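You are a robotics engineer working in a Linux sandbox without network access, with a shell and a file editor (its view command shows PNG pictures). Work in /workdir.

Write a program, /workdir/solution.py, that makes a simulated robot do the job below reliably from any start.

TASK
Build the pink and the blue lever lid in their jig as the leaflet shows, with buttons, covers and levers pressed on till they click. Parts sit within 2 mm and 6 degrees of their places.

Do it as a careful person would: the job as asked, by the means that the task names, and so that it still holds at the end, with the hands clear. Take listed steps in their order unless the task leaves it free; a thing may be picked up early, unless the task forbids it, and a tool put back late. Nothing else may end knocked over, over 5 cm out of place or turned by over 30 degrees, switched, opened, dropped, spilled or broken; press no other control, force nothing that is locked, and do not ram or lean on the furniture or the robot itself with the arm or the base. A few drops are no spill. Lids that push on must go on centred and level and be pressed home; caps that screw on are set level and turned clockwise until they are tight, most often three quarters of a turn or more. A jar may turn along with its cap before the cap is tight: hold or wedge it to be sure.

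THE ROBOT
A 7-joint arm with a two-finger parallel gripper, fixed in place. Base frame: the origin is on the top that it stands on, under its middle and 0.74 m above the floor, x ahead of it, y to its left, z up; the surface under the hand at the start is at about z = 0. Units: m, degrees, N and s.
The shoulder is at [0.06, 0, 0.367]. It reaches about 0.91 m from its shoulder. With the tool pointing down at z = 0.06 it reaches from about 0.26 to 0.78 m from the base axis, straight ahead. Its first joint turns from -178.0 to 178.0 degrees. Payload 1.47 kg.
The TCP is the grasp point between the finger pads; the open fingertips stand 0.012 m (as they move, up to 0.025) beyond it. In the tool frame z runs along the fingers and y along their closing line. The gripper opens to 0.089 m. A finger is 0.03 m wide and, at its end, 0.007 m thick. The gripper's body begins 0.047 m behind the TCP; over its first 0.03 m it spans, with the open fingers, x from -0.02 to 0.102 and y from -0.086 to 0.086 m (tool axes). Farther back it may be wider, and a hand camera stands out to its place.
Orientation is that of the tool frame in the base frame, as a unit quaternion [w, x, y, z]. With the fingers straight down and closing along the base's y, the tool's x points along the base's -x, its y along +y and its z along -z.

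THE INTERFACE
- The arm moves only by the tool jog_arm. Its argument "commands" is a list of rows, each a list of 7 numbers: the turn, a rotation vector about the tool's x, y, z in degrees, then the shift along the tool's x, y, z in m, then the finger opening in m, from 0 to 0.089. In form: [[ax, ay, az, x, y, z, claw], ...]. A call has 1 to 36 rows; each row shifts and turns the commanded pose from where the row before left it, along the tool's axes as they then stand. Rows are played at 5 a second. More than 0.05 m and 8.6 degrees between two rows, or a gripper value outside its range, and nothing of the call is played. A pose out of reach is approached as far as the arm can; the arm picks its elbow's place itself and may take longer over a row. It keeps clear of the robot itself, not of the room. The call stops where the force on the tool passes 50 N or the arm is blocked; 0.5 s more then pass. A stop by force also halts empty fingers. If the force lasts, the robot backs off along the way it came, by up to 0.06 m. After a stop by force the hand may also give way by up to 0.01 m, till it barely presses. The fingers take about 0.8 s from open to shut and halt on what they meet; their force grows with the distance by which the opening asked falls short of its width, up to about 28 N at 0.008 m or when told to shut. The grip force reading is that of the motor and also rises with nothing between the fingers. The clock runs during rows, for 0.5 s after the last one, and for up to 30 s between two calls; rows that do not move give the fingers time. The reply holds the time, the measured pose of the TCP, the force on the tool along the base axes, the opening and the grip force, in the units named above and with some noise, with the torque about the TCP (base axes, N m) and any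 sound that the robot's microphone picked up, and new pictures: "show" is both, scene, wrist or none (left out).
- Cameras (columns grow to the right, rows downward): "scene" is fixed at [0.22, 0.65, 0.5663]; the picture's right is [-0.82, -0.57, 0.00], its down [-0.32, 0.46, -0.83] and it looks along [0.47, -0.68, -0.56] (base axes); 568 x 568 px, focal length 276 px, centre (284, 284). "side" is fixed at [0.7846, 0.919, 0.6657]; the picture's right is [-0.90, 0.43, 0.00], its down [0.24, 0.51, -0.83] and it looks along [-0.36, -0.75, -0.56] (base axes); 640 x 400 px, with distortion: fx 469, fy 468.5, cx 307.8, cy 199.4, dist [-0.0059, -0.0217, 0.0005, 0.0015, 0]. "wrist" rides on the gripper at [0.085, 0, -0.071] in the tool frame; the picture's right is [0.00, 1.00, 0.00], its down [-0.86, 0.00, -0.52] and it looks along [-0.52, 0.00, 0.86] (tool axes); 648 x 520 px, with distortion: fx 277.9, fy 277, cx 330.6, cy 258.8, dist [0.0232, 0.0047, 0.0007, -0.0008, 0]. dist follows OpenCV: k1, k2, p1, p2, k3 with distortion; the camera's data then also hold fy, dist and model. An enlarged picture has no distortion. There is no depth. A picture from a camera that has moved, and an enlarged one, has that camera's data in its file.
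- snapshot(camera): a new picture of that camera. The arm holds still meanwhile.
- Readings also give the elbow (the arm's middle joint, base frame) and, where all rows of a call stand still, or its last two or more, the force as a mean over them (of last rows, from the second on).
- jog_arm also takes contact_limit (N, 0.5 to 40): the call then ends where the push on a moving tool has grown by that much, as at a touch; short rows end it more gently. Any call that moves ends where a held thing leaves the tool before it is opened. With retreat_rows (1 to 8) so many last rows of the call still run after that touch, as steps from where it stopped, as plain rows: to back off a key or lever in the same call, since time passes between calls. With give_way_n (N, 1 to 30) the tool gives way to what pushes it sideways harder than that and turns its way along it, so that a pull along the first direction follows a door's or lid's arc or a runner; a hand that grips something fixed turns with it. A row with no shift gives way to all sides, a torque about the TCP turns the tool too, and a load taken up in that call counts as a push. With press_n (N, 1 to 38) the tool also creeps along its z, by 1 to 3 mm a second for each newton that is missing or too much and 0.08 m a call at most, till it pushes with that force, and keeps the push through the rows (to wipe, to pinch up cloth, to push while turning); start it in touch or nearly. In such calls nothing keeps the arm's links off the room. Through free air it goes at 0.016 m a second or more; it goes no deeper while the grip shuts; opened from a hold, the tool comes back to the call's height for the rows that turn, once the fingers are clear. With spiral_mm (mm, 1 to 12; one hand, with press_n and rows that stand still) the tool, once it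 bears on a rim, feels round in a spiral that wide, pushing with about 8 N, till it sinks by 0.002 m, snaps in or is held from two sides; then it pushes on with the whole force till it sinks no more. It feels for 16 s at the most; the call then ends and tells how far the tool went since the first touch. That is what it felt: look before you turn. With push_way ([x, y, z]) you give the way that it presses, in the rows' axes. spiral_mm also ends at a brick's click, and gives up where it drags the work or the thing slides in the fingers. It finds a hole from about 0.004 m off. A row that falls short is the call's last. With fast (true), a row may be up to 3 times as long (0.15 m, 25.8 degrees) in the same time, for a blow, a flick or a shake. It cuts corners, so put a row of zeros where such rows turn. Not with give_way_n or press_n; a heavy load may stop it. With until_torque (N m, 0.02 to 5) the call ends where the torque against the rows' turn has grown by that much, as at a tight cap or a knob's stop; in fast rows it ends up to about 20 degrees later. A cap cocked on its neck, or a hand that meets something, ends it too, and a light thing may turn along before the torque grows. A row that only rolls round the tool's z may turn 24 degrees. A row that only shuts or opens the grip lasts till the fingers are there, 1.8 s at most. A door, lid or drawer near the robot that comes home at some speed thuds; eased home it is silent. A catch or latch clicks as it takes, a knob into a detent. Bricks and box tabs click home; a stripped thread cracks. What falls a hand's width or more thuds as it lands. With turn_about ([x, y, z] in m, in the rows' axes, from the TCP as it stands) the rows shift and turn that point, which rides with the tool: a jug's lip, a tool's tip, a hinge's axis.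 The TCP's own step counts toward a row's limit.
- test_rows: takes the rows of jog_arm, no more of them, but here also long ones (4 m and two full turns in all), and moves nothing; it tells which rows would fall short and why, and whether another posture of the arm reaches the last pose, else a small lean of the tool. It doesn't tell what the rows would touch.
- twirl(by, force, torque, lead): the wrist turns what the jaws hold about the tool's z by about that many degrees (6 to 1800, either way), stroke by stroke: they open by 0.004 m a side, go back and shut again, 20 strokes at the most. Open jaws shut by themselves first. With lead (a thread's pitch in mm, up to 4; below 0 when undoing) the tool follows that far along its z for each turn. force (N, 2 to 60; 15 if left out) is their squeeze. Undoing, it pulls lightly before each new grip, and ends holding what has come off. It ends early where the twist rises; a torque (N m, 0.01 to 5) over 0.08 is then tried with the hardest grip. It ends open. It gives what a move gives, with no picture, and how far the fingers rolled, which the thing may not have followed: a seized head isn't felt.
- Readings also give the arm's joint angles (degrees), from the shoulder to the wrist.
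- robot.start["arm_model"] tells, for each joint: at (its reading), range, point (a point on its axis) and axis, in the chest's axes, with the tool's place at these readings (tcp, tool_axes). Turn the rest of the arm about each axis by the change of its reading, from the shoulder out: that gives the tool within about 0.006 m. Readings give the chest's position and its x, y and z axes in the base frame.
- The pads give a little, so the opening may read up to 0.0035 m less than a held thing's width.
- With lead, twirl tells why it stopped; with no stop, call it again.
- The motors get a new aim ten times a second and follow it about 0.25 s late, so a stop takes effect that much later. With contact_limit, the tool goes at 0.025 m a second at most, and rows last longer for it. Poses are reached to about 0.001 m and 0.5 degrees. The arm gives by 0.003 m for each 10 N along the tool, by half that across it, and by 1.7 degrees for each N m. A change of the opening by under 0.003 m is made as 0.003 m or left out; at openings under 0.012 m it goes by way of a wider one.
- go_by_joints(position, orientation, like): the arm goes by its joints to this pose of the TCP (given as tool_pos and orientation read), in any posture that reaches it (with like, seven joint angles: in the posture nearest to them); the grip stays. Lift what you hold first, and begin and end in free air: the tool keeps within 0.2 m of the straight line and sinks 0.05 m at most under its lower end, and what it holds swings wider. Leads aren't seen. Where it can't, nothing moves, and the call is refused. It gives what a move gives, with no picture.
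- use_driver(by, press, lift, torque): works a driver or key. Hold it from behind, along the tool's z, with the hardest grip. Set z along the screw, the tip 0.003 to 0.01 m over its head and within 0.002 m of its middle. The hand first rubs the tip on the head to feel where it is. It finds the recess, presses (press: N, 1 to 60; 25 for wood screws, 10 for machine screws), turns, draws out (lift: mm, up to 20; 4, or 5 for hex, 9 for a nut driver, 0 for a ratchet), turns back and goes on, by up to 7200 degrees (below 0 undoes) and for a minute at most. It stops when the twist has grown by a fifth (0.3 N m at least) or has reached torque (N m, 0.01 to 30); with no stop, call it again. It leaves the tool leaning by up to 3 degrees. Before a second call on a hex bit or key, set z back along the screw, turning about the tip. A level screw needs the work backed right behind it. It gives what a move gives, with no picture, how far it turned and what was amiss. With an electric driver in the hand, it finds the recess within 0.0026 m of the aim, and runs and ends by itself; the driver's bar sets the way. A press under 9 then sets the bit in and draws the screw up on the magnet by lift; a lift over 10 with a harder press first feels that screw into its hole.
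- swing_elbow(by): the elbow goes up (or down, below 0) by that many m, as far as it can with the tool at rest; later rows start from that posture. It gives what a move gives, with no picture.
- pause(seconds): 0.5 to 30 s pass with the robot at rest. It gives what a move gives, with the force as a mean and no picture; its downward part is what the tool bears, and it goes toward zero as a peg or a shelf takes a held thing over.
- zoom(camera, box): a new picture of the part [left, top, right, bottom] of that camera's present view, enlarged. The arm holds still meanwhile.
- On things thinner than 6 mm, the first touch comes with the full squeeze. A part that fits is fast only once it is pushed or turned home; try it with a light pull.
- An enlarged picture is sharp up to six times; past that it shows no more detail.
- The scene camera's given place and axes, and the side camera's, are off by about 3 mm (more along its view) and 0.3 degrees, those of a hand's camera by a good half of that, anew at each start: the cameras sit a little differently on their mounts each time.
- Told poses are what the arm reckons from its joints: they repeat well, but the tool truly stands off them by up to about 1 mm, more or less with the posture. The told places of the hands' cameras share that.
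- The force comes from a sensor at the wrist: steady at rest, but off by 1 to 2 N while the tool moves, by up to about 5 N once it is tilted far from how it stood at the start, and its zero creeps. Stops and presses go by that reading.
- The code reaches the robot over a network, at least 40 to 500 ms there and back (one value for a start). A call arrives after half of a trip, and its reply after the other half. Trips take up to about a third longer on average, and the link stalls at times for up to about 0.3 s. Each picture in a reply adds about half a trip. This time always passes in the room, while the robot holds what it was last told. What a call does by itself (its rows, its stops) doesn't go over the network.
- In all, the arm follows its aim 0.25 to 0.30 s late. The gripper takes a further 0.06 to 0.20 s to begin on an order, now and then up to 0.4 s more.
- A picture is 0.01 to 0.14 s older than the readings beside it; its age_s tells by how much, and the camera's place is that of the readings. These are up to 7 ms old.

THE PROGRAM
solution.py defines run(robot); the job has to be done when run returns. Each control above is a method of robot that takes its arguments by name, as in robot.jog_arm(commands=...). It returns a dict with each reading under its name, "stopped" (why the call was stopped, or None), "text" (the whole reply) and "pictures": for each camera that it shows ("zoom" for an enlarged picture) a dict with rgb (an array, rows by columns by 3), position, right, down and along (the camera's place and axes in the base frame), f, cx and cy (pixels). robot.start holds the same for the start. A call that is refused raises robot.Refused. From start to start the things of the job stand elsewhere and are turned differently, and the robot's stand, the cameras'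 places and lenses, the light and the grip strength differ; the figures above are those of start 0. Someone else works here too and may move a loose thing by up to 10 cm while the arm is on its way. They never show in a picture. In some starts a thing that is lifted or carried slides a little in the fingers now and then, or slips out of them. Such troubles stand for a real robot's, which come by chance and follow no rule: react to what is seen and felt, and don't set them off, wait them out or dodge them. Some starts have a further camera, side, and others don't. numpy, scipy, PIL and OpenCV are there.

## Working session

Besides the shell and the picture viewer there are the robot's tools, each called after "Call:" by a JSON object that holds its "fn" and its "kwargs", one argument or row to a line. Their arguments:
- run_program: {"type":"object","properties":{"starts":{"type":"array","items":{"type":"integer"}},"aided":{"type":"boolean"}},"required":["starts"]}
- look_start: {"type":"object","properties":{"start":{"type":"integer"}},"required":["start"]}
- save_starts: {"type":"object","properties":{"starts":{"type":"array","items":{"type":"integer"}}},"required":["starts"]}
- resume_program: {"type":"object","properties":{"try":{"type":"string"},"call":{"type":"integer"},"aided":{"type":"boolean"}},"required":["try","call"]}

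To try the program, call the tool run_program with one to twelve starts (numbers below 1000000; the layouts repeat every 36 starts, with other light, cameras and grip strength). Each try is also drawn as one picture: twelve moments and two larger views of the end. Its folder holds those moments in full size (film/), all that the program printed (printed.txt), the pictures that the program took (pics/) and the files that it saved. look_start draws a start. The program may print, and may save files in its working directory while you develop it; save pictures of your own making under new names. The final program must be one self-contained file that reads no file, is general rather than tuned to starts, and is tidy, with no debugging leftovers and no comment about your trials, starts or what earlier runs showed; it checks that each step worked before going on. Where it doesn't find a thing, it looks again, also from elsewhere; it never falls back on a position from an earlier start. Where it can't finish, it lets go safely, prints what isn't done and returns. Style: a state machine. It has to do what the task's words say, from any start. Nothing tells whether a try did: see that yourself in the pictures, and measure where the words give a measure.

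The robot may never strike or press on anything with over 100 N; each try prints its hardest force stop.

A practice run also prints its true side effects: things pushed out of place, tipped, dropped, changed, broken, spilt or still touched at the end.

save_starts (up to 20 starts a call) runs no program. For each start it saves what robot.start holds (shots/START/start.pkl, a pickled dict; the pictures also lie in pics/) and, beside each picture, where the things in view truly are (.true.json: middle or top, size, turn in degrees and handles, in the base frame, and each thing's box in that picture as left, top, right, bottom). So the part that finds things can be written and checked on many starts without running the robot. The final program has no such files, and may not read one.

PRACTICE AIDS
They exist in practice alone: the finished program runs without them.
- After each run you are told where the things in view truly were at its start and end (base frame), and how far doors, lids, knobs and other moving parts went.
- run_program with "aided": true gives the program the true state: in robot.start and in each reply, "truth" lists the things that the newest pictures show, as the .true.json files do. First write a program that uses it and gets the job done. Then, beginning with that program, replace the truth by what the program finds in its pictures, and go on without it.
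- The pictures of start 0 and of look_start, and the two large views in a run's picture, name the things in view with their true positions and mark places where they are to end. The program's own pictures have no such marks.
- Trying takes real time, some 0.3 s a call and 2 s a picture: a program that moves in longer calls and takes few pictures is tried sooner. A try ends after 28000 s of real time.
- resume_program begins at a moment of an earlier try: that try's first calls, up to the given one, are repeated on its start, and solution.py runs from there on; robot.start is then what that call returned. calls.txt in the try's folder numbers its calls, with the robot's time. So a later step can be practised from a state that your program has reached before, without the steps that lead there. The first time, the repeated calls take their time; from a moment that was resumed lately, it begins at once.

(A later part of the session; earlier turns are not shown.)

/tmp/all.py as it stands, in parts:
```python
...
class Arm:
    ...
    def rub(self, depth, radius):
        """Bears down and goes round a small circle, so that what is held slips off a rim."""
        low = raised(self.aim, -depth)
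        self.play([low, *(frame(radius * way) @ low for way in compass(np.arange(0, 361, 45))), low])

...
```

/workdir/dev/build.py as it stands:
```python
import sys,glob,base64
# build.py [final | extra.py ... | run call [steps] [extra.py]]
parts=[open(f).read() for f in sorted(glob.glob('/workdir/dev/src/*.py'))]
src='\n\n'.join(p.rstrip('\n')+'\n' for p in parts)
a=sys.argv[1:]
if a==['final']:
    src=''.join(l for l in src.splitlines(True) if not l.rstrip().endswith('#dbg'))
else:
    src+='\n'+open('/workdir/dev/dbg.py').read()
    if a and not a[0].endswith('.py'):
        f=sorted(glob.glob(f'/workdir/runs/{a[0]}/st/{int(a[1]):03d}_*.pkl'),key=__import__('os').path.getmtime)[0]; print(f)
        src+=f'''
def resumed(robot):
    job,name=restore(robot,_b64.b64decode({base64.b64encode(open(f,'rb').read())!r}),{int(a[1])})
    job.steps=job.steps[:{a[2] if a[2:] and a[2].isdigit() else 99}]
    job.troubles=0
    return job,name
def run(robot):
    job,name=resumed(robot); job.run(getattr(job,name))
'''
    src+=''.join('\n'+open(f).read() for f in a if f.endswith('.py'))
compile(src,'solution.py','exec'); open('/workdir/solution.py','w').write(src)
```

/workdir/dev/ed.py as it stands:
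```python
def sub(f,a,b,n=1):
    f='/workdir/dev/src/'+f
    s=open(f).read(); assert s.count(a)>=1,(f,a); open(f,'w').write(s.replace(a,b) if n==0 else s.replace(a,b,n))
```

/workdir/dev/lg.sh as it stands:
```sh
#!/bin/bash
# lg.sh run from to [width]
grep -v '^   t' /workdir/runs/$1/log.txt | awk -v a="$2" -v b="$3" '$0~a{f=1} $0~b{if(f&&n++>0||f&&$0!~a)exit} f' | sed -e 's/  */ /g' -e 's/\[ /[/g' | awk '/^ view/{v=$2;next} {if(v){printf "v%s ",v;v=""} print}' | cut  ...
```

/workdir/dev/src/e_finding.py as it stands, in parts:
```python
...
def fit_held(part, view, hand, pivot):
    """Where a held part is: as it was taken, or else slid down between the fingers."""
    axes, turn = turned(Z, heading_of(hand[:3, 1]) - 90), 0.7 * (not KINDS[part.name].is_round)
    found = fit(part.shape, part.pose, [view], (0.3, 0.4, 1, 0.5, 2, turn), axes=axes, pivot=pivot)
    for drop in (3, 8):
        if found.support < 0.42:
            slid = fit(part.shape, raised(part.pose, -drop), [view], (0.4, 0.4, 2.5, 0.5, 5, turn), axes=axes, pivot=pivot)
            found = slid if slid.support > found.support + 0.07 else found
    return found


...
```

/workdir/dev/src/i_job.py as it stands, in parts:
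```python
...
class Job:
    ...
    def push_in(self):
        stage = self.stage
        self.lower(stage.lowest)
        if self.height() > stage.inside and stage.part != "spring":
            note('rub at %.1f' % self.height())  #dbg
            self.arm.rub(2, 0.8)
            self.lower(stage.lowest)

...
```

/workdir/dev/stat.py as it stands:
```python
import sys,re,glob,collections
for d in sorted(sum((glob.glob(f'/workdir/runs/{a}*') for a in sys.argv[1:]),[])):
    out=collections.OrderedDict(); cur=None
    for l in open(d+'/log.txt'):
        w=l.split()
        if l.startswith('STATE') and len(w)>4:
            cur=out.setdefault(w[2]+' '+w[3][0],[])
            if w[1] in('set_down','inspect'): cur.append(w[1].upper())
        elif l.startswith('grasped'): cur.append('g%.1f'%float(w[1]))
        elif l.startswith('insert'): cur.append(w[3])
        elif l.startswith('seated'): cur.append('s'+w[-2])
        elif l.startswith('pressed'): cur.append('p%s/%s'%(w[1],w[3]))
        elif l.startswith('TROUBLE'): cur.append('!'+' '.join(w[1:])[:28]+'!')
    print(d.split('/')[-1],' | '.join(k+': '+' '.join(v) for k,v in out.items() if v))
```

```bash
cd /workdir/runs; for d in 02[2345]*; do awk -v d=$d '/^STATE/{s=$3" "$4} /^rub at/{r=$3} /^insert/&&r{print d,s,"rub",r,"->",$0; r=""}' $d/log.txt; done | sed -e 's/  */ /g' | cut -c1-130; cd ../dev;  ./lg.sh 025_start13 'STATE choose seal blue' 'STATE choose spring pink' 200 | grep -v '^STATE \(next\|line\|rel\)' | head -70
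```

```text
022_start5 seal blue rub 55.8 -> insert 0 height 52.4 off [ 0.3 0.5 36.1 -0. -0.1 29.8]
022_start5 cover pink rub 51.6 -> insert 0 height 51.3 off [ 0.7 0.5 12.8 0.1 0.3 -0.1]
022_start5 cover pink rub 51.0 -> insert 1 height 50.5 off [ 0.2 0.1 12. 0. -0.2 0.1]
022_start5 cover pink rub 53.2 -> insert 2 height 51.1 off [ 0.9 -0. 12.6 0.1 0.2 -0.1]
022_start5 cover pink rub 51.7 -> insert 3 height 50.0 off [-0.3 1.1 11.5 0. -0.1 -0.2]
022_start5 cover blue rub 42.2 -> insert 0 height 39.1 off [-0. -0.4 0.6 -0.2 0. 0.2]
023_start1 seal pink rub 56.0 -> insert 0 height 16.7 off [ 0.5 0.6 0.4 0.1 -0.2 10. ]
023_start1 button pink rub 56.7 -> insert 0 height 51.2 off [ 0.3 0.9 1.2 -0. 0. -0.2]
023_start1 button blue rub 56.7 -> insert 0 height 51.2 off [ 0.5 0.4 1.2 0.3 -0.2 60.1]
023_start3 button pink rub 56.7 -> insert 0 height 56.7 off [ 0.5 0.6 6.7 -0. 0.3 40. ]
023_start6 button pink rub 55.7 -> insert 0 height 51.0 off [ 0.4 0.5 1. 0.2 0.2 80.2]
023_start6 cover pink rub 42.8 -> insert 0 height 39.4 off [ 0.3 0.5 0.9 0.1 -0.3 -0.2]
023_start7 stopper blue rub 45.4 -> insert 0 height 44.6 off [ 1.5 0.7 24.6 0. -0.2 40. ]
023_start7 stopper blue rub 45.9 -> insert 1 height 44.7 off [ 1.1 0.7 24.7 0. -0.1 40.1]
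023_start7 stopper blue rub 46.7 -> insert 2 height 45.4 off [ 2.1 1. 25.4 0.2 -0.1 40. ]
023_start7 button blue rub 56.7 -> insert 0 height 51.3 off [ 0.4 -0.2 1.3 -0. 0.2 30.1]
024_start10 seal pink rub 56.0 -> insert 0 height 18.1 off [-0.3 0.3 1.8 -0.1 -0.2 49.9]
024_start10 seal blue rub 56.3 -> insert 0 height 19.1 off [ 0. 0.4 2.8 0.2 0.1 69.9]
024_start10 button pink rub 56.6 -> insert 0 height 51.0 off [ 0.2 -0.2 1. -0.1 -0.1 49.9]
024_start10 button blue rub 56.3 -> insert 0 height 51.1 off [ 0.5 0.9 1.1 0.2 0.1 160. ]
024_start11 valve blue rub 18.2 -> insert 0 height 12.7 off [ 0.3 0.2 0.7 0.1 0.1 10.1]
024_start12 button pink rub 56.6 -> insert 0 height 51.3 off [ 0.4 0.8 1.3 0.2 0.1 70.1]
024_start12 cover blue rub 43.2 -> insert 0 height 42.7 off [-0. 0.8 4.2 -0. 0. 0.1]
024_start12 cover blue rub 42.8 -> insert 1 height 42.3 off [ 0.2 0.7 3.8 -0. 0.3 0.1]
024_start12 cover blue rub 43.3 -> insert 2 height 42.7 off [ 1.7 0.9 4.2 -0.1 -0.2 0.1]
024_start12 cover blue rub 45.4 -> insert 3 height 42.9 off [-0.7 1.1 4.4 -0.1 -0.2 0.1]
024_start8 button blue rub 56.3 -> insert 0 height 50.8 off [ 0.3 0.2 0.8 -0.3 -0.1 29.8]
024_start9 button pink rub 57.0 -> insert 0 height 51.4 off [ 0.3 1. 1.4 -0.2 0.1 80.1]
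024_start9 cover blue rub 42.1 -> insert 0 height 39.6 off [ 0.5 0.7 1.1 -0. 0.1 -0.2]
025_start13 valve pink rub 30.2 -> insert 0 height 30.2 off [ 0.1 0.4 18.2 -0.1 0.1 39.7]
025_start13 valve pink rub 23.5 -> insert 1 height 17.4 off [ 0.1 0. 5.4 0.2 -0.3 39.7]
025_start13 button pink rub 56.6 -> insert 0 height 51.0 off [ 0.2 0.6 1. -0. 0.2 59.9]
025_start13 button blue rub 55.7 -> insert 0 height 50.5 off [-0.2 1. 0.5 0.1 0.1 60.1]
025_start14 seal blue rub 57.8 -> insert 0 height 15.9 off [ 0.9 -0.3 -0.4 -0.2 0.1 -10.1]
025_start14 button pink rub 57.5 -> insert 0 height 51.9 off [0.2 0.9 1.9 0.1 0.1 0. ]
025_start14 cover pink rub 43.3 -> insert 0 height 39.9 off [ 0.4 0. 1.4 -0. -0. -0.3]
025_start15 seal blue rub 56.9 -> insert 0 height 16.4 off [-0.5 0.2 0.1 0.3 0.1 30.3]
025_start15 cover blue rub 42.5 -> insert 0 height 39.0 off [ 0.5 -0. 0.5 -0.2 -0.2 0. ]
025_start16 seal pink rub 55.3 -> insert 0 height 15.1 off [-0.6 0.4 -1.2 -0. 0.3 39.9]
025_start17 seal pink rub 56.4 -> insert 0 height 16.3 off [-0.7 -0. -0. 0.1 -0.2 79.7]
STATE choose seal blue 405 s call 173
plan seal [664.3 521. 0. 0. 0. 0. ] [40.8 797.4 33.5 -9.9 -26.2 -20.8] open 28 cost 9.4 False
STATE approach seal blue 406 s call 173
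v35  seen seal orange [665.2 521.1 0. 0. 0. 0. ] (826, 0.93, 1.0, 0.58) w4.0; doubts
plan seal [665.2 521.1 0. 0. 0. 0. ] [40.7 798.1 33.5 -9.9 -26.2 -20.7] open 28 cost 8.4 False
STATE grasp seal blue 414 s call 178
grasped 12.3 [0.5 0.1 -0.1 0. -0.1 0.1]
STATE set_down seal blue 420 s call 181
TROUBLE the arm the held thing left the tool; the commanded pose is now the measured one
STATE recover seal blue 421 s call 182
STATE choose seal blue 422 s call 183
v36  seen seal orange [630.6 514.6 0. 0. 0. 0. ] (949, 0.97, 1.0, 0.67) w1.6; spring wire [591.9 450.2 0. 0. 0. 0. ] (116, 0.68, 1.0, 0.5) w1.6 (old); doubts [568. 266.] [648. 356.]
plan seal [630.6 514.6 0. 0. 0. 0. ] [42.1 768.1 33.5 -22.1 -17.2 -52.1] open 28 cost 9.2 False
STATE approach seal blue 432 s call 187
v37  seen seal orange [631.4 515. 0. 0. 0. 0. ] (828, 0.93, 1.0, 0.54) w4.0; doubts [592. 450.]
plan seal [631.4 515. 0. 0. 0. 0. ] [42.1 768.9 33.5 -22.1 -17.2 -52.1] open 28 cost 8.4 False
STATE grasp seal blue 441 s call 192
grasped 14.0 [0.6 -0.4 -0.3 -0.1 -0. 0.1]
STATE set_down seal blue 446 s call 195
v38  seen seal orange [481.2 427.8 0. 0. 0. 0. ] (831, 0.94, 1.0, 0.55) w4.0; doubts
STATE choose seal blue 456 s call 202
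plan seal [481.2 427.8 0. 0. 0. 0. ] [45.4 600.3 29.4 0. 0. -95.4] open 28 cost 0.5 True
STATE approach seal blue 456 s call 202
v39  seen seal orange [481.1 427.8 0. 0. 0. 0. ] (774, 0.96, 1.0, 0.53) w4.0; doubts
plan seal [481.1 427.8 0. 0. 0. 0. ] [45.5 600.3 29.4 0. 0. -95.5] open 28 cost 0.0 True
STATE grasp seal blue 460 s call 206
grasped 13.700000000000001 [0.3 -0.3 0.1 0. -0. -0.1]
STATE carry seal blue 465 s call 209
v40 held [0.1 -0.3 -0. ] [0.1 0.3 0. ] 0.45
base valve [-0. -0.1 0. ] [0. 0. -0.] 0.60
STATE insert seal blue 471 s call 213
insert 0 height 15.8 off [-0.2 1. -0.5 0.4 -0.1 39.9]
v41 seated [0.2 1. -0.1 -0.1 0. 0. ] 0.62 241
STATE choose stopper pink 484 s call 220
plan stopper [433.3 182.9 0. 0. 0. 0. ] [26.1 415.7 34.4 0. 0. -96.1] open 65 cost 0.0 True
STATE approach stopper pink 484 s call 220
v42  seen stopper pink [434.2 182.6 0. 0. 0. 0. ] (2431, 0.98, 1.0, 0.58) w4.0; button red [483.5 229.4 0. 0. 0. 0. ] (146, 0.88, 0.73, 0.75) w1.6; doubts [383. 129.]
plan stopper [434.2 182.6 0. 0. 0. 0. ] [26. 416.4 34.4 0. 0. -96. ] open 65 cost 0.0 True
STATE grasp stopper pink 490 s call 224
grasped 50.7 [0.1 -0.1 0.2 -0.2 -0.1 0. ]
STATE carry stopper pink 496 s call 228
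v43 held [0.1 -0.4 -0.2] [-0.1 -0.4 -0. ] 0.54
base jig [-0.1 0.2 0. ] [0. 0. 0.] 0.53
STATE insert stopper pink 501 s call 232
insert 0 height 19.5 off [-0. 0.1 -0.5 0.1 0.3 59.9]
v44 seated [-0. 0.2 -0.1 0. 0.2 -0. ] 0.50 522
STATE choose stopper blue 511 s call 238
plan stopper [340.5 70.2 0. 0. 0. 0. ] [14. 289.1 34.4 0. 0. -94. ] open 65 cost 0.0 True
STATE approach stopper blue 511 s call 238
v45  seen stopper blue [340.1 70.6 0. 0. 0. 0. ] (2292, 0.92, 1.0, 0.56) w4.0; button red [375.1 128.1 0. 0. 0. 0. ] (182, 0.89, 0.9, 0.74) w2.8; doubts [289. 10.]
plan stopper [340.1 70.6 0. 0. 0. 0. ] [14.2 288.9 34.4 0. 0. -94.2] open 65 cost 0.0 True
STATE grasp stopper blue 517 s call 243
grasped 50.7 [-0.4 -0.1 0.3 -0.2 -0. -0.1]
TROUBLE the arm stopped in row 2: the held thing left the tool; the commanded pose is now the measured one
STATE recover stopper blue 522 s call 246
STATE choose stopper blue 523 s call 247
v46  seen cover blue [261.4 2.2 -0. 0. 0. -41.8] (2326, 0.66, 1.0, 0.61) w1.7 (old); rest black [225.3 -68.3 0. 0. 0. 135.1] (1692, 0.89, 1.0, 0.4) w1.8 (old); stopper blue [346.5 70.5 0. 0. 0. 0. ] (
plan stopper [346.5 70.5 0. 0. 0. 0. ] [13.8 295.1 34.4 -0. 0. -83.8] open 65 cost 0.0 True
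STATE approach stopper blue 532 s call 251
v47  seen stopper blue [346.6 70. 0. 0. 0. 0. ] (2352, 0.95, 1.0, 0.61) w4.0; button red [375.2 128.1 0. 0. 0. 0. ] (155, 0.87, 0.78, 0.74) w1.8 (old); doubts
plan stopper [346.6 70. 0. 0. 0. 0. ] [13.7 295.1 34.4 -0. 0. -83.7] open 65 cost 0.0 True
STATE grasp stopper blue 540 s call 256
grasped 50.7 [0.4 -0.4 0.2 0.2 0. -0.1]
STATE carry stopper blue 546 s call 259
v48 held [-0.1 -0.3 0.2] [-0. -0.5 -0.1] 0.57
base jig [-0.1 0.1 0. ] [0. 0. 0.] 0.48
STATE insert stopper blue 551 s call 263
insert 0 height 19.3 off [0.1 0.2 -0.7 -0.2 0.1 70.1]
v49 seated [0.6 -0.1 -0.1 -0. 0.1 0. ] 0.48 524
```

```bash
cd /workdir/dev; awk '/STATE carry valve pink/{f=1} /STATE choose valve blue/{exit} f' ../runs/025_start13/log.txt | sed -e 's/  */ /g' | cut -c1-170 | head -50
```

```text
STATE carry valve pink 253 s call 79
 t190.2 [ 41.8 423.2 108.9 -0. 0.3 -66.7] J [ 42. 16. -0. 138. 0. 25. 66.] F [0. 0.2 0.4] g6.7 
 t191.2 [ 41.8 422.6 90.1 0.1 0.3 -66.8] J [ 42. 20. -0. 138. 0. 22. 66.] F [-0.1 0.1 0.4] g6.7 
STATE line_up valve pink 256 s call 81
 t192.3 [ 41.8 422.7 90.3 0.1 0.3 -66.8] J [ 42. 20. -0. 138. 0. 22. 66.] F [0.1 0.1 0.1] g6.7 
 view 22
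held [ 0.1 -0.4 0.4] [0. 0.1 0. ] 0.44
base jig [0.2 0.3 0. ] [0. 0. 0.] 0.45
STATE insert valve pink 259 s call 83
 t193.5 [ 41.8 423.6 78.7 0.1 0.3 -66.8] J [ 42. 22. -0. 138. 0. 21. 66.] F [ 0. -0.1 0. ] g6.7 
 t194.4 [ 41.8 423.4 78.8 0.1 0.3 -66.8] J [ 42. 22. -0. 138. 0. 21. 66.] F [-0.2 -0.1 0.4] g6.7 
 t195.2 [ 41.9 423.7 78.7 -0. 0.3 -66.9] J [ 42. 22. -0. 138. 0. 21. 66.] F [ 0.6 -0.6 0.5] g6.7 
 t196.3 [ 41.9 423.9 78.6 -0. 0.3 -66.8] J [ 42. 22. -0. 138. 0. 21. 66.] F [-0.1 -0.3 0.6] g6.7 stopped in row 3: the force on the tool changed by as much as was asked; 
rub at 30.2
 t199.1 [ 41.9 424.1 78.6 -0. 0.3 -66.8] J [ 42. 22. -0. 138. 0. 21. 66.] F [-0.2 -1.1 4.7] g6.7 
 t200.2 [ 41.9 424.1 78.6 0.1 0.3 -66.8] J [ 42. 22. -0. 138. 0. 21. 66.] F [-0.1 -0.1 0.6] g6.7 stopped in row 2: the force on the tool changed by as much as was asked; 
insert 0 height 30.2 off [ 0.1 0.4 18.2 -0.1 0.1 39.7]
 t201.9 [ 42. 424.7 90.4 0.1 0.3 -66.9] J [ 42. 20. -0. 138. 0. 23. 66.] F [0.3 0. 0.3] g6.7 
STATE carry valve pink 270 s call 90
STATE line_up valve pink 270 s call 90
 t203.0 [ 42. 424.6 90.4 0.1 0.3 -66.9] J [ 42. 20. -0. 138. 0. 23. 66.] F [0.1 0.2 0.4] g6.7 
 view 23
held [ 0.1 -0.1 12.8] [-0.1 0.7 0. ] 0.37
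base jig [ 0.1 -0. 0. ] [0. 0. 0.] 0.51
STATE insert valve pink 272 s call 92
 t204.3 [ 41.9 424.1 91.3 0.5 0.1 -66.8] J [ 42. 19. 0. 138. 1. 22. 66.] F [-0.1 -0.1 0.2] g6.7 
 t205.2 [ 41.9 423.3 91.2 0.5 0.1 -66.9] J [ 42. 19. 0. 138. 1. 22. 66.] F [0.1 0. 0.4] g6.7 
 t206.8 [ 41.9 424. 84.7 0.5 0.1 -66.8] J [ 42. 21. 0. 138. 1. 21. 66.] F [0. 0. 0.2] g6.7 stopped in row 5: the force on the tool changed by as much as was asked; the co
rub at 23.5
 t209.6 [ 41.8 423.5 82.4 0.5 0.1 -66.7] J [ 42. 21. 0. 138. 1. 21. 65.] F [-0.2 0.2 0. ] g6.7 
 t211.2 [ 41.8 423.4 78.6 0.5 0.1 -66.8] J [ 42. 22. 0. 138. 1. 20. 66.] F [0.6 0.3 0.7] g6.7 stopped in row 5: the force on the tool changed by as much as was asked; the
insert 1 height 17.4 off [ 0.1 0. 5.4 0.2 -0.3 39.7]
 t212.0 [ 41.8 423.2 103.8 0.7 0.4 -66.7] J [ 41. 17. 0. 138. 2. 25. 65.] F [0.6 0.2 0. ] g6.7 
STATE carry valve pink 281 s call 98
STATE line_up valve pink 281 s call 98
 t213.1 [ 41.8 423.1 103.3 0.7 0.5 -66.7] J [ 41. 17. 0. 138. 2. 25. 65.] F [ 0.1 0. -0.1] g6.7 
 view 24
held [-0.1 0.1 4.6] [-0. -0.8 -0. ] 0.57
base jig [-0.1 -0.3 0. ] [0. 0. 0.] 0.49
STATE insert valve pink 283 s call 100
 t214.3 [ 41.6 424.1 95.8 0. 0.2 -66.6] J [ 42. 19. -0. 138. 0. 23. 66.] F [-0.3 0. -0.1] g6.7 
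 t215.2 [ 41.8 422.8 95.9 0. 0.2 -66.7] J [ 42. 19. -0. 138. 0. 23. 66.] F [0.2 0. 0.5] g6.7 
 t216.0 [ 41.7 423.8 95.8 0. 0.2 -66.6] J [ 42. 19. -0. 138. 0. 23. 66.] F [-0.1 -0.1 0.4] g6.7 
 t218.4 [ 41.7 423.8 78.6 0. 0.2 -66.7] J [ 42. 22. -0. 138. 0. 21. 66.] F [ 0. -0.2 0.7] g6.7 stopped in row 8: the force on the tool changed by as much as was asked; th
insert 2 height 12.8 off [ 1. 0.3 0.8 -0.1 0. 39.7]
STATE release valve pink 288 s call 104
 t219.7 [ 41.7 423.8 78.6 0. 0.2 -66.7] J [ 42. 22. -0. 138. 0. 21. 66.] F [ 0.1 -0.1 0.4] g14.0 
 t220.7 [ 41.7 423.3 128.8 0.1 -0.1 -66.7] J [ 42. 13. -0. 139. 0. 28. 66.] F [0.1 0.1 0.1] g14.0 
 t221.8 [ 41.7 423.6 128.7 -0. 0. -66.7] J [ 42. 13. -0. 139. 0. 28. 66.] F [0. 0.1 0.2] g14.0 
 view 25
```

```bash
cd /workdir/dev; python3 - <<'E'
from ed import sub
sub('e_finding.py','for drop in (3, 8):','for drop in (3, 8, 13, 18):')
sub('i_job.py','self.arm.rub(2, 0.8)','self.arm.rub(2, 1.2)')
E
python3 build.py
```

```text
(no output)
```

Call:
{"fn": "run_program", "kwargs": {
  "starts": [18,19,20,21,22,23,24,25,26]
}}

```text
start 18: the program ran to its end; ended at 649 s after 416 calls; force stops 0; side effects: none; picture: runs/026_start18/film.png
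truly, at the start (base frame, m): lid valve middle [0.476, 0.336, 0.023], turned 17.0 degrees; valve seal middle [0.658, 0.326, 0.006], turned -25.0 degrees; lid stopper middle [0.587, 0.096, 0.012], turned -145.0 degrees; valve spring middle [0.575, 0.208, 0.008], turned -110.0 degrees; lid valve middle [0.447, 0.241, 0.023], turned -128.0 degrees; valve seal middle [0.547, -0.029, 0.006], turned -33.0 degrees; lid stopper middle [0.472, -0.069, 0.012], turned 47.0 degrees; valve spring middle [0.446, -0.164, 0.008], turned 129.0 degrees; valve button middle [0.675, 0.246, 0.006], turned 47.0 degrees; lid cover middle [0.686, 0.146, 0.014], turned 108.0 degrees; lid lever middle [0.622, 0.015, 0.005], turned -104.0 degrees; valve button middle [0.405, -0.125, 0.006], turned -115.0 degrees; lid cover middle [0.327, -0.139, 0.014], turned -44.0 degrees; lid lever middle [0.399, -0.054, 0.005], turned -107.0 degrees; leaflet middle [0.682, -0.119, 0.133], turned -134.0 degrees
truly, at the end (base frame, m): lid valve middle [0.438, 0.064, 0.035], turned -10.0 degrees; valve seal middle [0.438, 0.064, 0.022], turned -43.0 degrees; lid stopper middle [0.517, 0.141, 0.032], turned -141.0 degrees; valve spring middle [0.517, 0.141, 0.041], turned -112.0 degrees; lid valve middle [0.517, 0.141, 0.035], turned -144.0 degrees; valve seal middle [0.517, 0.141, 0.022], turned -9.0 degrees; lid stopper middle [0.439, 0.064, 0.032], turned 61.0 degrees; valve spring middle [0.438, 0.064, 0.041], turned 153.0 degrees; valve button middle [0.438, 0.064, 0.056], turned 23.0 degrees; lid cover middle [0.518, 0.14, 0.052], turned -45.0 degrees; lid lever middle [0.503, 0.155, 0.063], turned -45.0 degrees; valve button middle [0.517, 0.141, 0.056], turned -80.0 degrees; lid cover middle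 [0.44, 0.063, 0.052], turned -45.0 degrees; lid lever middle [0.425, 0.078, 0.063], turned -45.0 degrees; leaflet middle [0.682, -0.119, 0.133], turned -134.0 degrees
Both lids are built.

start 19: the program ran to its end; ended at 820 s after 440 calls; force stops 0; side effects: none; picture: runs/026_start19/film.png
truly, at the start (base frame, m): lid valve middle [0.549, 0.387, 0.023], turned -91.0 degrees; valve seal middle [0.355, 0.251, 0.006], turned -92.0 degrees; lid stopper middle [0.504, 0.04, 0.012], turned 149.0 degrees; valve spring middle [0.664, 0.34, 0.008], turned -20.0 degrees; lid valve middle [0.289, 0.148, 0.023], turned -31.0 degrees; valve seal middle [0.282, -0.069, 0.006], turned 37.0 degrees; lid stopper middle [0.558, 0.225, 0.012], turned 164.0 degrees; valve spring middle [0.364, -0.057, 0.008], turned -130.0 degrees; valve button middle [0.518, 0.322, 0.006], turned 159.0 degrees; lid cover middle [0.601, 0.117, 0.014], turned -141.0 degrees; lid lever middle [0.629, 0.299, 0.005], turned 92.0 degrees; valve button middle [0.269, -0.352, 0.006], turned 94.0 degrees; lid cover middle [0.471, -0.053, 0.014], turned -34.0 degrees; lid lever middle [0.286, -0.162, 0.005], turned -180.0 degrees; leaflet middle [0.593, -0.155, 0.133], turned -135.0 degrees
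truly, at the end (base frame, m): lid valve middle [0.332, 0.029, 0.035], turned -127.0 degrees; valve seal middle [0.332, 0.029, 0.022], turned -127.0 degrees; lid stopper middle [0.41, 0.107, 0.032], turned 164.0 degrees; valve spring middle [0.332, 0.029, 0.041], turned -50.0 degrees; lid valve middle [0.41, 0.106, 0.035], turned -45.0 degrees; valve seal middle [0.41, 0.107, 0.022], turned 73.0 degrees; lid stopper middle [0.332, 0.029, 0.032], turned 146.0 degrees; valve spring middle [0.41, 0.107, 0.041], turned -108.0 degrees; valve button middle [0.41, 0.106, 0.056], turned 143.0 degrees; lid cover middle [0.411, 0.105, 0.052], turned -46.0 degrees; lid lever middle [0.396, 0.121, 0.063], turned -46.0 degrees; valve button middle [0.332, 0.029, 0.056], turned 158.0 degrees; lid cover middle [0.334, 0.028, 0.052], turned -45.0 degrees; lid lever middle [0.319, 0.043, 0.063], turned -45.0 degrees; leaflet middle [0.593, -0.155, 0.133], turned -135.0 degrees
button of the blue lid: the fingers did not close on it
button of the blue lid: it is no longer where it was
Both lids are built.

start 20: the program ran to its end; ended at 621 s after 402 calls; force stops 1, the hardest at 50 N; side effects: none; picture: runs/026_start20/film.png
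truly, at the start (base frame, m): lid valve middle [0.749, 0.262, 0.023], turned -123.0 degrees; valve seal middle [0.455, 0.161, 0.006], turned -52.0 degrees; lid stopper middle [0.198, 0.183, 0.012], turned 169.0 degrees; valve spring middle [0.373, 0.322, 0.008], turned 35.0 degrees; lid valve middle [0.273, -0.148, 0.023], turned -75.0 degrees; valve seal middle [0.138, -0.169, 0.006], turned 28.0 degrees; lid stopper middle [0.372, -0.03, 0.012], turned -57.0 degrees; valve spring middle [0.257, -0.091, 0.008], turned 113.0 degrees; valve button middle [0.534, 0.089, 0.006], turned 165.0 degrees; lid cover middle [0.504, 0.386, 0.014], turned 13.0 degrees; lid lever middle [0.671, 0.132, 0.005], turned -168.0 degrees; valve button middle [0.295, -0.274, 0.006], turned -118.0 degrees; lid cover middle [0.134, -0.344, 0.014], turned -2.0 degrees; lid lever middle [0.19, -0.266, 0.006], turned 142.0 degrees; leaflet middle [0.519, -0.142, 0.133], turned -133.0 degrees
truly, at the end (base frame, m): lid valve middle [0.261, 0.028, 0.035], turned -76.0 degrees; valve seal middle [0.339, 0.106, 0.022], turned -55.0 degrees; lid stopper middle [0.339, 0.106, 0.032], turned 134.0 degrees; valve spring middle [0.34, 0.106, 0.041], turned 11.0 degrees; lid valve middle [0.339, 0.106, 0.035], turned -21.0 degrees; valve seal middle [0.261, 0.028, 0.022], turned 111.0 degrees; lid stopper middle [0.262, 0.028, 0.032], turned -32.0 degrees; valve spring middle [0.376, -0.007, 0.006], turned -1.0 degrees; valve button middle [0.534, 0.089, 0.006], turned 165.0 degrees; lid cover middle [0.504, 0.386, 0.014], turned 13.0 degrees; lid lever middle [0.671, 0.132, 0.005], turned -168.0 degrees; valve button middle [0.295, -0.274, 0.006], turned -118.0 degrees; lid cover middle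 [0.134, -0.344, 0.014], turned -2.0 degrees; lid lever middle [0.19, -0.266, 0.006], turned 142.0 degrees; leaflet middle [0.519, -0.142, 0.133], turned -133.0 degrees
spring of the pink lid: the arm the held thing left the tool; the commanded pose is now the measured one
spring of the blue lid: it slipped out of the fingers
spring of the blue lid: it looks different from each side
spring of the blue lid: it looks different from each side
spring of the blue lid: it does not go in
spring of the blue lid: it does not go in
spring of the blue lid: it slipped out of the fingers
spring of the blue lid: it does not go in
Not done: spring of the blue lid, button of the pink lid, button of the blue lid, cover of the pink lid, cover of the blue lid, lever of the pink lid, lever of the blue lid

start 21: the program ran to its end; ended at 839 s after 473 calls; force stops 0; side effects: none; picture: runs/026_start21/film.png
truly, at the start (base frame, m): lid valve middle [0.673, 0.221, 0.023], turned -179.0 degrees; valve seal middle [0.487, 0.244, 0.006], turned 24.0 degrees; lid stopper middle [0.353, 0.213, 0.012], turned 71.0 degrees; valve spring middle [0.629, 0.023, 0.008], turned -28.0 degrees; lid valve middle [0.104, -0.372, 0.023], turned -117.0 degrees; valve seal middle [0.234, -0.368, 0.006], turned -96.0 degrees; lid stopper middle [0.245, -0.251, 0.012], turned -56.0 degrees; valve spring middle [0.1, -0.145, 0.008], turned 1.0 degrees; valve button middle [0.546, 0.124, 0.006], turned 7.0 degrees; lid cover middle [0.549, 0.022, 0.014], turned 42.0 degrees; lid lever middle [0.496, 0.095, 0.005], turned 33.0 degrees; valve button middle [0.165, -0.425, 0.006], turned 28.0 degrees; lid cover middle [0.337, -0.12, 0.014], turned -10.0 degrees; lid lever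 middle [0.251, -0.143, 0.005], turned -51.0 degrees
truly, at the end (base frame, m): lid valve middle [0.262, -0.043, 0.035], turned 95.0 degrees; valve seal middle [0.339, 0.036, 0.022], turned -3.0 degrees; lid stopper middle [0.34, 0.036, 0.032], turned 46.0 degrees; valve spring middle [0.339, 0.036, 0.041], turned -27.0 degrees; lid valve middle [0.339, 0.036, 0.035], turned -36.0 degrees; valve seal middle [0.262, -0.043, 0.022], turned -40.0 degrees; lid stopper middle [0.262, -0.043, 0.032], turned -19.0 degrees; valve spring middle [0.262, -0.043, 0.041], turned 163.0 degrees; valve button middle [0.339, 0.036, 0.056], turned 1.0 degrees; lid cover middle [0.341, 0.035, 0.052], turned -45.0 degrees; lid lever middle [0.325, 0.05, 0.063], turned -44.0 degrees; valve button middle [0.262, -0.043, 0.056], turned 175.0 degrees; lid cover middle [0.263, -0.044, 0.052], turned -46.0 degrees; lid lever middle [0.248, -0.029, 0.063], turned -46.0 degrees; leaflet middle [0.522, -0.225, 0.133], turned -135.0 degrees
spring of the pink lid: it is no longer where it was
spring of the blue lid: it is not where it seemed to be
Both lids are built.

start 22: the program ran to its end; ended at 278 s after 36 calls; force stops 0; side effects: none; picture: runs/026_start22/film.png
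truly, at the start (base frame, m): lid valve middle [0.844, 0.113, 0.023], turned -45.0 degrees; valve seal middle [0.514, 0.427, 0.006], turned 21.0 degrees; lid stopper middle [0.593, 0.114, 0.012], turned -89.0 degrees; valve spring middle [0.564, -0.003, 0.008], turned -132.0 degrees; lid valve middle [0.375, -0.238, 0.023], turned 153.0 degrees; valve seal middle [0.231, -0.017, 0.006], turned -17.0 degrees; lid stopper middle [0.53, 0.042, 0.012], turned -33.0 degrees; valve spring middle [0.344, -0.018, 0.008], turned -21.0 degrees; valve button middle [0.483, 0.308, 0.006], turned 95.0 degrees; lid cover middle [0.738, 0.437, 0.014], turned 138.0 degrees; lid lever middle [0.658, 0.312, 0.005], turned -156.0 degrees; valve button middle [0.197, -0.101, 0.006], turned -6.0 degrees; lid cover middle [0.462, -0.037, 0.014], turned -6.0 degrees; lid lever middle [0.331, 0.055, 0.005], turned -45.0 degrees; leaflet middle [0.664, -0.084, 0.133], turned -135.0 degrees
truly, at the end (base frame, m): lid valve middle [0.844, 0.113, 0.023], turned -45.0 degrees; valve seal middle [0.514, 0.427, 0.006], turned 21.0 degrees; lid stopper middle [0.593, 0.114, 0.012], turned -89.0 degrees; valve spring middle [0.564, -0.003, 0.008], turned -132.0 degrees; lid valve middle [0.375, -0.238, 0.023], turned 153.0 degrees; valve seal middle [0.231, -0.017, 0.006], turned -17.0 degrees; lid stopper middle [0.53, 0.042, 0.012], turned -33.0 degrees; valve spring middle [0.344, -0.018, 0.008], turned -21.0 degrees; valve button middle [0.483, 0.308, 0.006], turned 95.0 degrees; lid cover middle [0.738, 0.437, 0.014], turned 138.0 degrees; lid lever middle [0.658, 0.312, 0.005], turned -156.0 degrees; valve button middle [0.197, -0.101, 0.006], turned -6.0 degrees; lid cover middle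 [0.462, -0.037, 0.014], turned -6.0 degrees; lid lever middle [0.331, 0.055, 0.005], turned -45.0 degrees; leaflet middle [0.664, -0.084, 0.133], turned -135.0 degrees
valve of the pink lid: there is no place to look at the jig from
valve of the pink lid: there is no place to look at the jig from
valve of the pink lid: there is no place to look at the jig from
valve of the pink lid: there is no place to look at the jig from
valve of the pink lid: there is no place to look at the jig from
valve of the pink lid: there is no place to look at the jig from
valve of the pink lid: there is no place to look at the jig from
Not done: valve of the pink lid, valve of the blue lid, seal of the pink lid, seal of the blue lid, stopper of the pink lid, stopper of the blue lid, spring of the pink lid, spring of the blue lid, button of the pink lid, button of the blue lid, cover of the pink lid, cover of the blue lid, lever of the pink lid, lever of the blue lid

start 23: the program ran to its end; ended at 1037 s after 508 calls; force stops 0; side effects: none; picture: runs/026_start23/film.png
truly, at the start (base frame, m): lid valve middle [0.505, 0.128, 0.023], turned 26.0 degrees; valve seal middle [0.416, 0.317, 0.006], turned 9.0 degrees; lid stopper middle [0.414, 0.197, 0.012], turned -63.0 degrees; valve spring middle [0.594, 0.085, 0.008], turned -151.0 degrees; lid valve middle [0.3, -0.065, 0.023], turned -110.0 degrees; valve seal middle [0.286, -0.156, 0.006], turned -88.0 degrees; lid stopper middle [0.385, -0.038, 0.012], turned -59.0 degrees; valve spring middle [0.243, -0.099, 0.008], turned 173.0 degrees; valve button middle [0.632, 0.227, 0.006], turned -70.0 degrees; lid cover middle [0.449, 0.018, 0.014], turned -132.0 degrees; lid lever middle [0.361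, 0.025, 0.005], turned -127.0 degrees; valve button middle [0.21, -0.375, 0.006], turned 122.0 degrees; lid cover middle [0.184, -0.196, 0.014], turned 69.0 degrees; lid lever middle [0.169, -0.11, 0.005], turned -121.0 degrees; leaflet middle [0.492, -0.172, 0.133], turned -136.0 degrees
truly, at the end (base frame, m): lid valve middle [0.227, -0.006, 0.035], turned -1.0 degrees; valve seal middle [0.227, -0.007, 0.022], turned -36.0 degrees; lid stopper middle [0.304, 0.071, 0.032], turned -78.0 degrees; valve spring middle [0.227, -0.007, 0.041], turned -165.0 degrees; lid valve middle [0.304, 0.071, 0.035], turned -79.0 degrees; valve seal middle [0.304, 0.071, 0.022], turned -36.0 degrees; lid stopper middle [0.227, -0.007, 0.032], turned -58.0 degrees; valve spring middle [0.304, 0.072, 0.041], turned -138.0 degrees; valve button middle [0.227, -0.006, 0.056], turned -93.0 degrees; lid cover middle [0.305, 0.07, 0.052], turned -45.0 degrees; lid lever middle [0.361, 0.025, 0.005], turned -127.0 degrees; valve button middle [0.304, 0.071, 0.056], turned -155.0 degrees; lid cover middle [0.24, -0.343, 0.014], turned -27.0 degrees; lid lever middle [0.169, -0.11, 0.005], turned -121.0 degrees; leaflet middle [0.492, -0.172, 0.133], turned -136.0 degrees
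cover of the blue lid: it cannot be taken in a way that leads to its seat
cover of the blue lid: it cannot be taken in a way that leads to its seat
cover of the blue lid: it cannot be taken in a way that leads to its seat
cover of the blue lid: it cannot be taken in a way that leads to its seat
cover of the blue lid: it cannot be taken in a way that leads to its seat
cover of the blue lid: it cannot be taken in a way that leads to its seat
cover of the blue lid: it cannot be taken in a way that leads to its seat
Not done: cover of the blue lid, lever of the pink lid, lever of the blue lid

start 24: the program ran to its end; ended at 655 s after 457 calls; force stops 1, the hardest at 50 N; side effects: none; picture: runs/026_start24/film.png
truly, at the start (base frame, m): lid valve middle [0.666, 0.307, 0.023], turned 13.0 degrees; valve seal middle [0.492, 0.18, 0.006], turned -71.0 degrees; lid stopper middle [0.268, -0.041, 0.012], turned -160.0 degrees; valve spring middle [0.54, 0.154, 0.008], turned 5.0 degrees; lid valve middle [0.354, -0.076, 0.023], turned -81.0 degrees; valve seal middle [0.155, -0.112, 0.006], turned 57.0 degrees; lid stopper middle [0.41, 0.041, 0.012], turned -142.0 degrees; valve spring middle [0.307, -0.126, 0.008], turned 126.0 degrees; valve button middle [0.463, 0.385, 0.006], turned 107.0 degrees; lid cover middle [0.767, 0.232, 0.014], turned -26.0 degrees; lid lever middle [0.548, 0.382, 0.005], turned 141.0 degrees; valve button middle [0.202, 0.026, 0.006], turned -148.0 degrees; lid cover middle [0.308, -0.251, 0.014], turned -99.0 degrees; lid lever middle [0.239, -0.315, 0.005], turned -80.0 degrees
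truly, at the end (base frame, m): lid valve middle [0.297, 0.064, 0.035], turned -8.0 degrees; valve seal middle [0.375, 0.142, 0.022], turned -73.0 degrees; lid stopper middle [0.375, 0.142, 0.032], turned -133.0 degrees; valve spring middle [0.375, 0.142, 0.041], turned 9.0 degrees; lid valve middle [0.375, 0.142, 0.035], turned -54.0 degrees; valve seal middle [0.297, 0.064, 0.022], turned 169.0 degrees; lid stopper middle [0.297, 0.064, 0.032], turned -138.0 degrees; valve spring middle [0.297, 0.064, 0.041], turned 170.0 degrees; valve button middle [0.297, 0.064, 0.056], turned 83.0 degrees; lid cover middle [0.377, 0.141, 0.052], turned -45.0 degrees; lid lever middle [0.362, 0.156, 0.063], turned -45.0 degrees; valve button middle [0.375, 0.142, 0.056], turned 157.0 degrees; lid cover middle [0.299, 0.063, 0.052], turned -44.0 degrees; lid lever middle [0.283, 0.078, 0.063], turned -44.0 degrees; leaflet middle [0.558, -0.119, 0.133], turned -135.0 degrees
Both lids are built.

start 25: the program ran to its end; ended at 519 s after 268 calls; force stops 0; side effects: none; picture: runs/026_start25/film.png
truly, at the start (base frame, m): lid valve middle [0.543, 0.263, 0.023], turned -163.0 degrees; valve seal middle [0.514, 0.005, 0.006], turned 139.0 degrees; lid stopper middle [0.432, -0.11, 0.012], turned -120.0 degrees; valve spring middle [0.833, 0.085, 0.008], turned -44.0 degrees; lid valve middle [0.228, 0.013, 0.023], turned 55.0 degrees; valve seal middle [0.28, -0.196, 0.006], turned 50.0 degrees; lid stopper middle [0.355, -0.152, 0.012], turned -68.0 degrees; valve spring middle [0.355, -0.234, 0.008], turned 3.0 degrees; valve button middle [0.507, -0.05, 0.006], turned 78.0 degrees; lid cover middle [0.491, 0.174, 0.014], turned -128.0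 degrees; lid lever middle [0.488, 0.044, 0.006], turned 133.0 degrees; valve button middle [0.228, -0.054, 0.006], turned -4.0 degrees; lid cover middle [0.206, -0.219, 0.014], turned 49.0 degrees; lid lever middle [0.245, -0.391, 0.005], turned 137.0 degrees; leaflet middle [0.605, -0.218, 0.133], turned -135.0 degrees
truly, at the end (base frame, m): lid valve middle [0.333, -0.043, 0.035], turned 163.0 degrees; valve seal middle [0.411, 0.036, 0.022], turned 143.0 degrees; lid stopper middle [0.411, 0.035, 0.032], turned -95.0 degrees; valve spring middle [0.333, -0.043, 0.041], turned -107.0 degrees; lid valve middle [0.411, 0.036, 0.035], turned 57.0 degrees; valve seal middle [0.333, -0.043, 0.022], turned 85.0 degrees; lid stopper middle [0.333, -0.042, 0.032], turned -54.0 degrees; valve spring middle [0.411, 0.035, 0.041], turned 51.0 degrees; valve button middle [0.411, 0.036, 0.056], turned 93.0 degrees; lid cover middle [0.491, 0.174, 0.014], turned -128.0 degrees; lid lever middle [0.487, 0.048, 0.005], turned 137.0 degrees; valve button middle [0.228, -0.054, 0.006], turned -4.0 degrees; lid cover middle [0.206, -0.219, 0.014], turned 49.0 degrees; lid lever middle [0.245, -0.391, 0.005], turned 137.0 degrees; leaflet middle [0.605, -0.218, 0.133], turned -135.0 degrees
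button of the blue lid: there is no free way for the arm
button of the blue lid: there is no free way to it
button of the blue lid: there is no free way to it
button of the blue lid: there is no free way to it
button of the blue lid: there is no free way to it
button of the blue lid: there is no free way to it
button of the blue lid: there is no free way to it
Letting go: there is no free way for the arm
Not done: button of the blue lid, cover of the pink lid, cover of the blue lid, lever of the pink lid, lever of the blue lid

start 26: the program ran to its end; ended at 675 s after 440 calls; force stops 0; side effects: none; picture: runs/026_start26/film.png
truly, at the start (base frame, m): lid valve middle [0.554, 0.076, 0.023], turned -26.0 degrees; valve seal middle [0.469, 0.263, 0.006], turned -107.0 degrees; lid stopper middle [0.637, 0.38, 0.012], turned 57.0 degrees; valve spring middle [0.526, 0.209, 0.008], turned -62.0 degrees; lid valve middle [0.486, -0.052, 0.023], turned 104.0 degrees; valve seal middle [0.217, -0.107, 0.006], turned -104.0 degrees; lid stopper middle [0.637, 0.124, 0.012], turned 17.0 degrees; valve spring middle [0.462, 0.001, 0.008], turned -100.0 degrees; valve button middle [0.634, 0.261, 0.006], turned 144.0 degrees; lid cover middle [0.754, 0.284, 0.014], turned -13.0 degrees; lid lever middle [0.543, 0.005, 0.005], turned -59.0 degrees; lid cover middle [0.368, -0.112, 0.014], turned -44.0 degrees; lid lever middle [0.376, -0.235, 0.005], turned 73.0 degrees
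truly, at the end (base frame, m): lid valve middle [0.446, 0.142, 0.035], turned -20.0 degrees; valve seal middle [0.446, 0.142, 0.022], turned -128.0 degrees; lid stopper middle [0.446, 0.142, 0.032], turned 43.0 degrees; valve spring middle [0.369, 0.064, 0.041], turned -78.0 degrees; lid valve middle [0.368, 0.064, 0.035], turned 112.0 degrees; valve seal middle [0.368, 0.064, 0.022], turned -66.0 degrees; lid stopper middle [0.368, 0.064, 0.032], turned 10.0 degrees; valve spring middle [0.446, 0.143, 0.041], turned -91.0 degrees; valve button middle [0.446, 0.142, 0.056], turned 133.0 degrees; lid cover middle [0.447, 0.141, 0.052], turned -44.0 degrees; lid lever middle [0.432, 0.156, 0.063], turned -44.0 degrees; lid cover middle [0.37, 0.063, 0.052], turned -45.0 degrees; lid lever middle [0.355, 0.078, 0.063], turned -45.0 degrees; leaflet middle [0.628, -0.119, 0.133], turned -135.0 degrees
Both lids are built.
```

```bash
cd /workdir/dev; python3 stat.py 026 | fold -w 240; echo; ./lg.sh 026_start22 'leaflet' 'XXX' 230 | head -30
```

```text
026_start18 valve p: g6.6 11.8 s0.67 | valve b: g6.6 12.2 s0.67 | seal p: g13.6 16.0 s0.65 | seal b: g13.6 16.3 s0.62 | stopper p: g50.4 19.7 s0.54 | stopper b: g50.8 19.3 s0.53 | spring p: g12.9 39.8 s0.50 | spring b: g12.3 38.8 s0.45 | bu
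tton p: g13.6 51.5 s0.71 p1/13.5 | button b: g14.0 50.5 s0.77 p1/11.3 | cover p: g59.5 39.3 s0.58 p1/11.5 | cover b: g59.5 39.5 s0.53 p1/18.2 | lever p: g17.8 62.1 s0.57 p1/14.9 | lever b: g17.8 75.0 62.1 s0.62 p1/18.3
026_start19 valve p: g6.8 12.1 s0.67 | valve b: g6.8 11.9 s0.60 | seal p: g14.0 16.5 s0.64 | seal b: g13.6 15.8 s0.68 | stopper p: g50.8 19.8 s0.64 | stopper b: g50.8 19.4 s0.60 | spring p: g12.8 38.9 s0.48 | spring b: g12.8 39.0 s0.54 | bu
tton p: g14.0 50.2 s0.70 p1/18.5 | button b: g0.0 !the fingers did not close on! !it is no longer where it was! g13.6 51.6 s0.76 p1/17.5 | cover p: g59.6 39.6 s0.58 p1/17.7 | cover b: g59.6 39.7 s0.59 p1/-0.1 | lever p: g18.0 62.5 s0.53 p1/
19.2 | lever b: g18.0 62.8 s0.60 p1/23.5
026_start20 valve p: g6.8 12.4 s0.64 | valve b: g6.8 12.2 s0.68 | seal p: g12.5 16.3 s0.59 | seal b: g14.0 16.3 s0.60 | stopper p: g49.9 19.7 s0.54 | stopper b: g50.7 19.4 s0.56 | spring p: g12.7 !the arm the held thing left ! g12.7 38.8 s0
.52 | spring b: g11.2 !it slipped out of the finger! !it looks different from each! !it looks different from each! g12.7 SET_DOWN g11.7 56.8 56.8 !it does not go in! SET_DOWN g11.7 56.3 56.4 !it does not go in! SET_DOWN !it slipped out of t
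he finger! g11.2 56.8 56.8 !it does not go in!
026_start21 valve p: g6.7 12.2 s0.69 | valve b: g6.7 11.5 s0.65 | seal p: g13.2 15.6 s0.65 | seal b: g13.2 15.6 s0.63 | stopper p: g49.9 19.6 s0.58 | stopper b: g49.9 19.6 s0.64 | spring p: !it is no longer where it was! g12.7 38.8 s0.50 | 
spring b: INSPECT !it is not where it seemed to! g12.7 SET_DOWN g12.7 39.2 s0.42 | button p: g13.9 51.0 s0.68 p1/11.1 | button b: g13.7 51.4 s0.71 p1/23.5 | cover p: g59.5 40.3 s0.56 p1/21.8 | cover b: g60.0 39.5 s0.52 p1/25.2 | lever p: g1
8.0 62.5 s0.50 p1/24.4 | lever b: g18.0 74.1 59.1 s0.58 p1/46.5
026_start22 valve p: !there is no place to look at! !there is no place to look at! !there is no place to look at! !there is no place to look at! !there is no place to look at! !there is no place to look at! !there is no place to look at!
026_start23 valve p: g6.8 11.9 s0.66 | valve b: g6.8 SET_DOWN g6.8 12.6 s0.64 | seal p: g14.0 16.9 s0.63 | seal b: g12.1 SET_DOWN g12.1 16.1 s0.62 | stopper p: g50.8 19.5 s0.61 | stopper b: g50.8 SET_DOWN g50.0 19.5 s0.64 | spring p: g12.8 
39.7 s0.45 | spring b: g12.8 SET_DOWN g12.8 39.0 s0.43 | button p: g14.0 50.7 s0.72 p1/0.1 | button b: g14.0 SET_DOWN g14.0 51.1 s0.71 p1/18.1 | cover p: g59.9 39.5 s0.55 | cover b: g59.6 SET_DOWN g59.6 SET_DOWN g59.6 SET_DOWN g59.6 SET_DOW
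N g59.6 SET_DOWN !it cannot be taken in a way ! g59.6 SET_DOWN !it cannot be taken in a way ! g59.6 SET_DOWN !it cannot be taken in a way ! g59.6 SET_DOWN !it cannot be taken in a way ! g59.6 SET_DOWN !it cannot be taken in a way ! g59.6 SE
T_DOWN !it cannot be taken in a way ! g59.6 SET_DOWN !it cannot be taken in a way !
026_start24 valve p: g6.7 11.9 s0.74 | valve b: g6.7 12.4 s0.71 | seal p: g13.1 16.6 s0.69 | seal b: g14.1 SET_DOWN g14.1 SET_DOWN g14.1 16.8 s0.69 | stopper p: g49.9 19.8 s0.68 | stopper b: g50.4 19.5 s0.69 | spring p: g12.8 39.7 s0.52 | s
pring b: g12.8 39.3 s0.58 | button p: g14.1 SET_DOWN g14.1 51.0 s0.72 p1/18.0 | button b: g14.1 51.3 s0.74 p1/16.9 | cover p: g60.0 39.2 s0.65 p1/19.4 | cover b: g60.0 39.4 s0.70 p1/0.2 | lever p: g17.9 62.6 s0.57 p1/30.2 | lever b: g17.9 6
2.0 s0.58 p1/17.6
026_start25 valve p: g6.8 11.7 s0.63 | valve b: g6.8 12.6 s0.61 | seal p: g13.6 15.2 s0.55 | seal b: g13.6 16.1 s0.56 | stopper p: g50.7 19.4 s0.50 | stopper b: g50.0 19.3 s0.45 | spring p: g12.9 39.3 s0.53 | spring b: g12.2 SET_DOWN g12.2 
39.3 s0.48 | button p: g13.9 50.5 s0.61 p1/16.4 | button b: !there is no free way for the! !there is no free way to it! !there is no free way to it! !there is no free way to it! !there is no free way to it! !there is no free way to it! !the
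re is no free way to it!
026_start26 valve p: g6.9 12.0 s0.61 | valve b: g6.9 11.9 s0.68 | seal p: g14.1 16.6 s0.64 | seal b: g12.9 16.6 s0.47 | stopper p: g50.4 19.7 s0.60 | stopper b: g50.7 19.5 s0.59 | spring p: g12.3 40.1 s0.52 | spring b: g12.9 39.3 s0.51 | bu
tton p: g14.1 51.1 s0.72 p1/11.8 | button b: g14.1 56.3 56.0 56.4 50.9 s0.76 p1/18.7 | cover p: g60.0 39.5 s0.64 p1/20.5 | cover b: g59.7 39.3 s0.61 p1/11.6 | lever p: g18.0 62.4 s0.53 p1/22.8 | lever b: g18.0 61.7 s0.52 p1/15.0

leaflet [665.7 -84.9 0. 0. 0. 45. ] 0.5653790552022162
STATE find_jig valve pink 9 s call 0
v1  seen doubts [446. 147.]
v2  seen jig grey [443.6 137.3 0. 0. 0. 44.9] (18368, 0.92, 1.0, 0.56) w1.7; doubts
TROUBLE there is no place to look at the jig from
STATE recover valve pink 305 s call 5
STATE find_jig valve pink 320 s call 6
v3  seen doubts [446. 147.]
v4  seen jig grey [443.6 137.3 0. 0. 0. 44.9] (18370, 0.92, 1.0, 0.57) w1.7; doubts
TROUBLE there is no place to look at the jig from
STATE recover valve pink 427 s call 10
STATE find_jig valve pink 441 s call 11
v5  seen doubts [446. 147.]
v6  seen jig grey [443.6 137.3 0. 0. 0. 44.9] (18368, 0.92, 1.0, 0.57) w1.7; doubts
TROUBLE there is no place to look at the jig from
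STATE recover valve pink 540 s call 15
STATE find_jig valve pink 553 s call 16
v7  seen doubts [446. 147.]
v8  seen jig grey [443.6 137.4 0. 0. 0. 44.9] (18379, 0.92, 1.0, 0.56) w1.7; doubts
TROUBLE there is no place to look at the jig from
STATE recover valve pink 658 s call 20
STATE find_jig valve pink 671 s call 21
v9  seen doubts [446. 147.]
v10  seen jig grey [443.6 137.3 0. 0. 0. 44.9] (18373, 0.92, 1.0, 0.56) w1.7; doubts
TROUBLE there is no place to look at the jig from
STATE recover valve pink 783 s call 25
STATE find_jig valve pink 798 s call 26
v11  seen doubts [446. 147.]
v12  seen jig grey [443.6 137.3 0. 0. 0. 44.9] (18384, 0.92, 1.0, 0.56) w1.7; doubts
TROUBLE there is no place to look at the jig from
```

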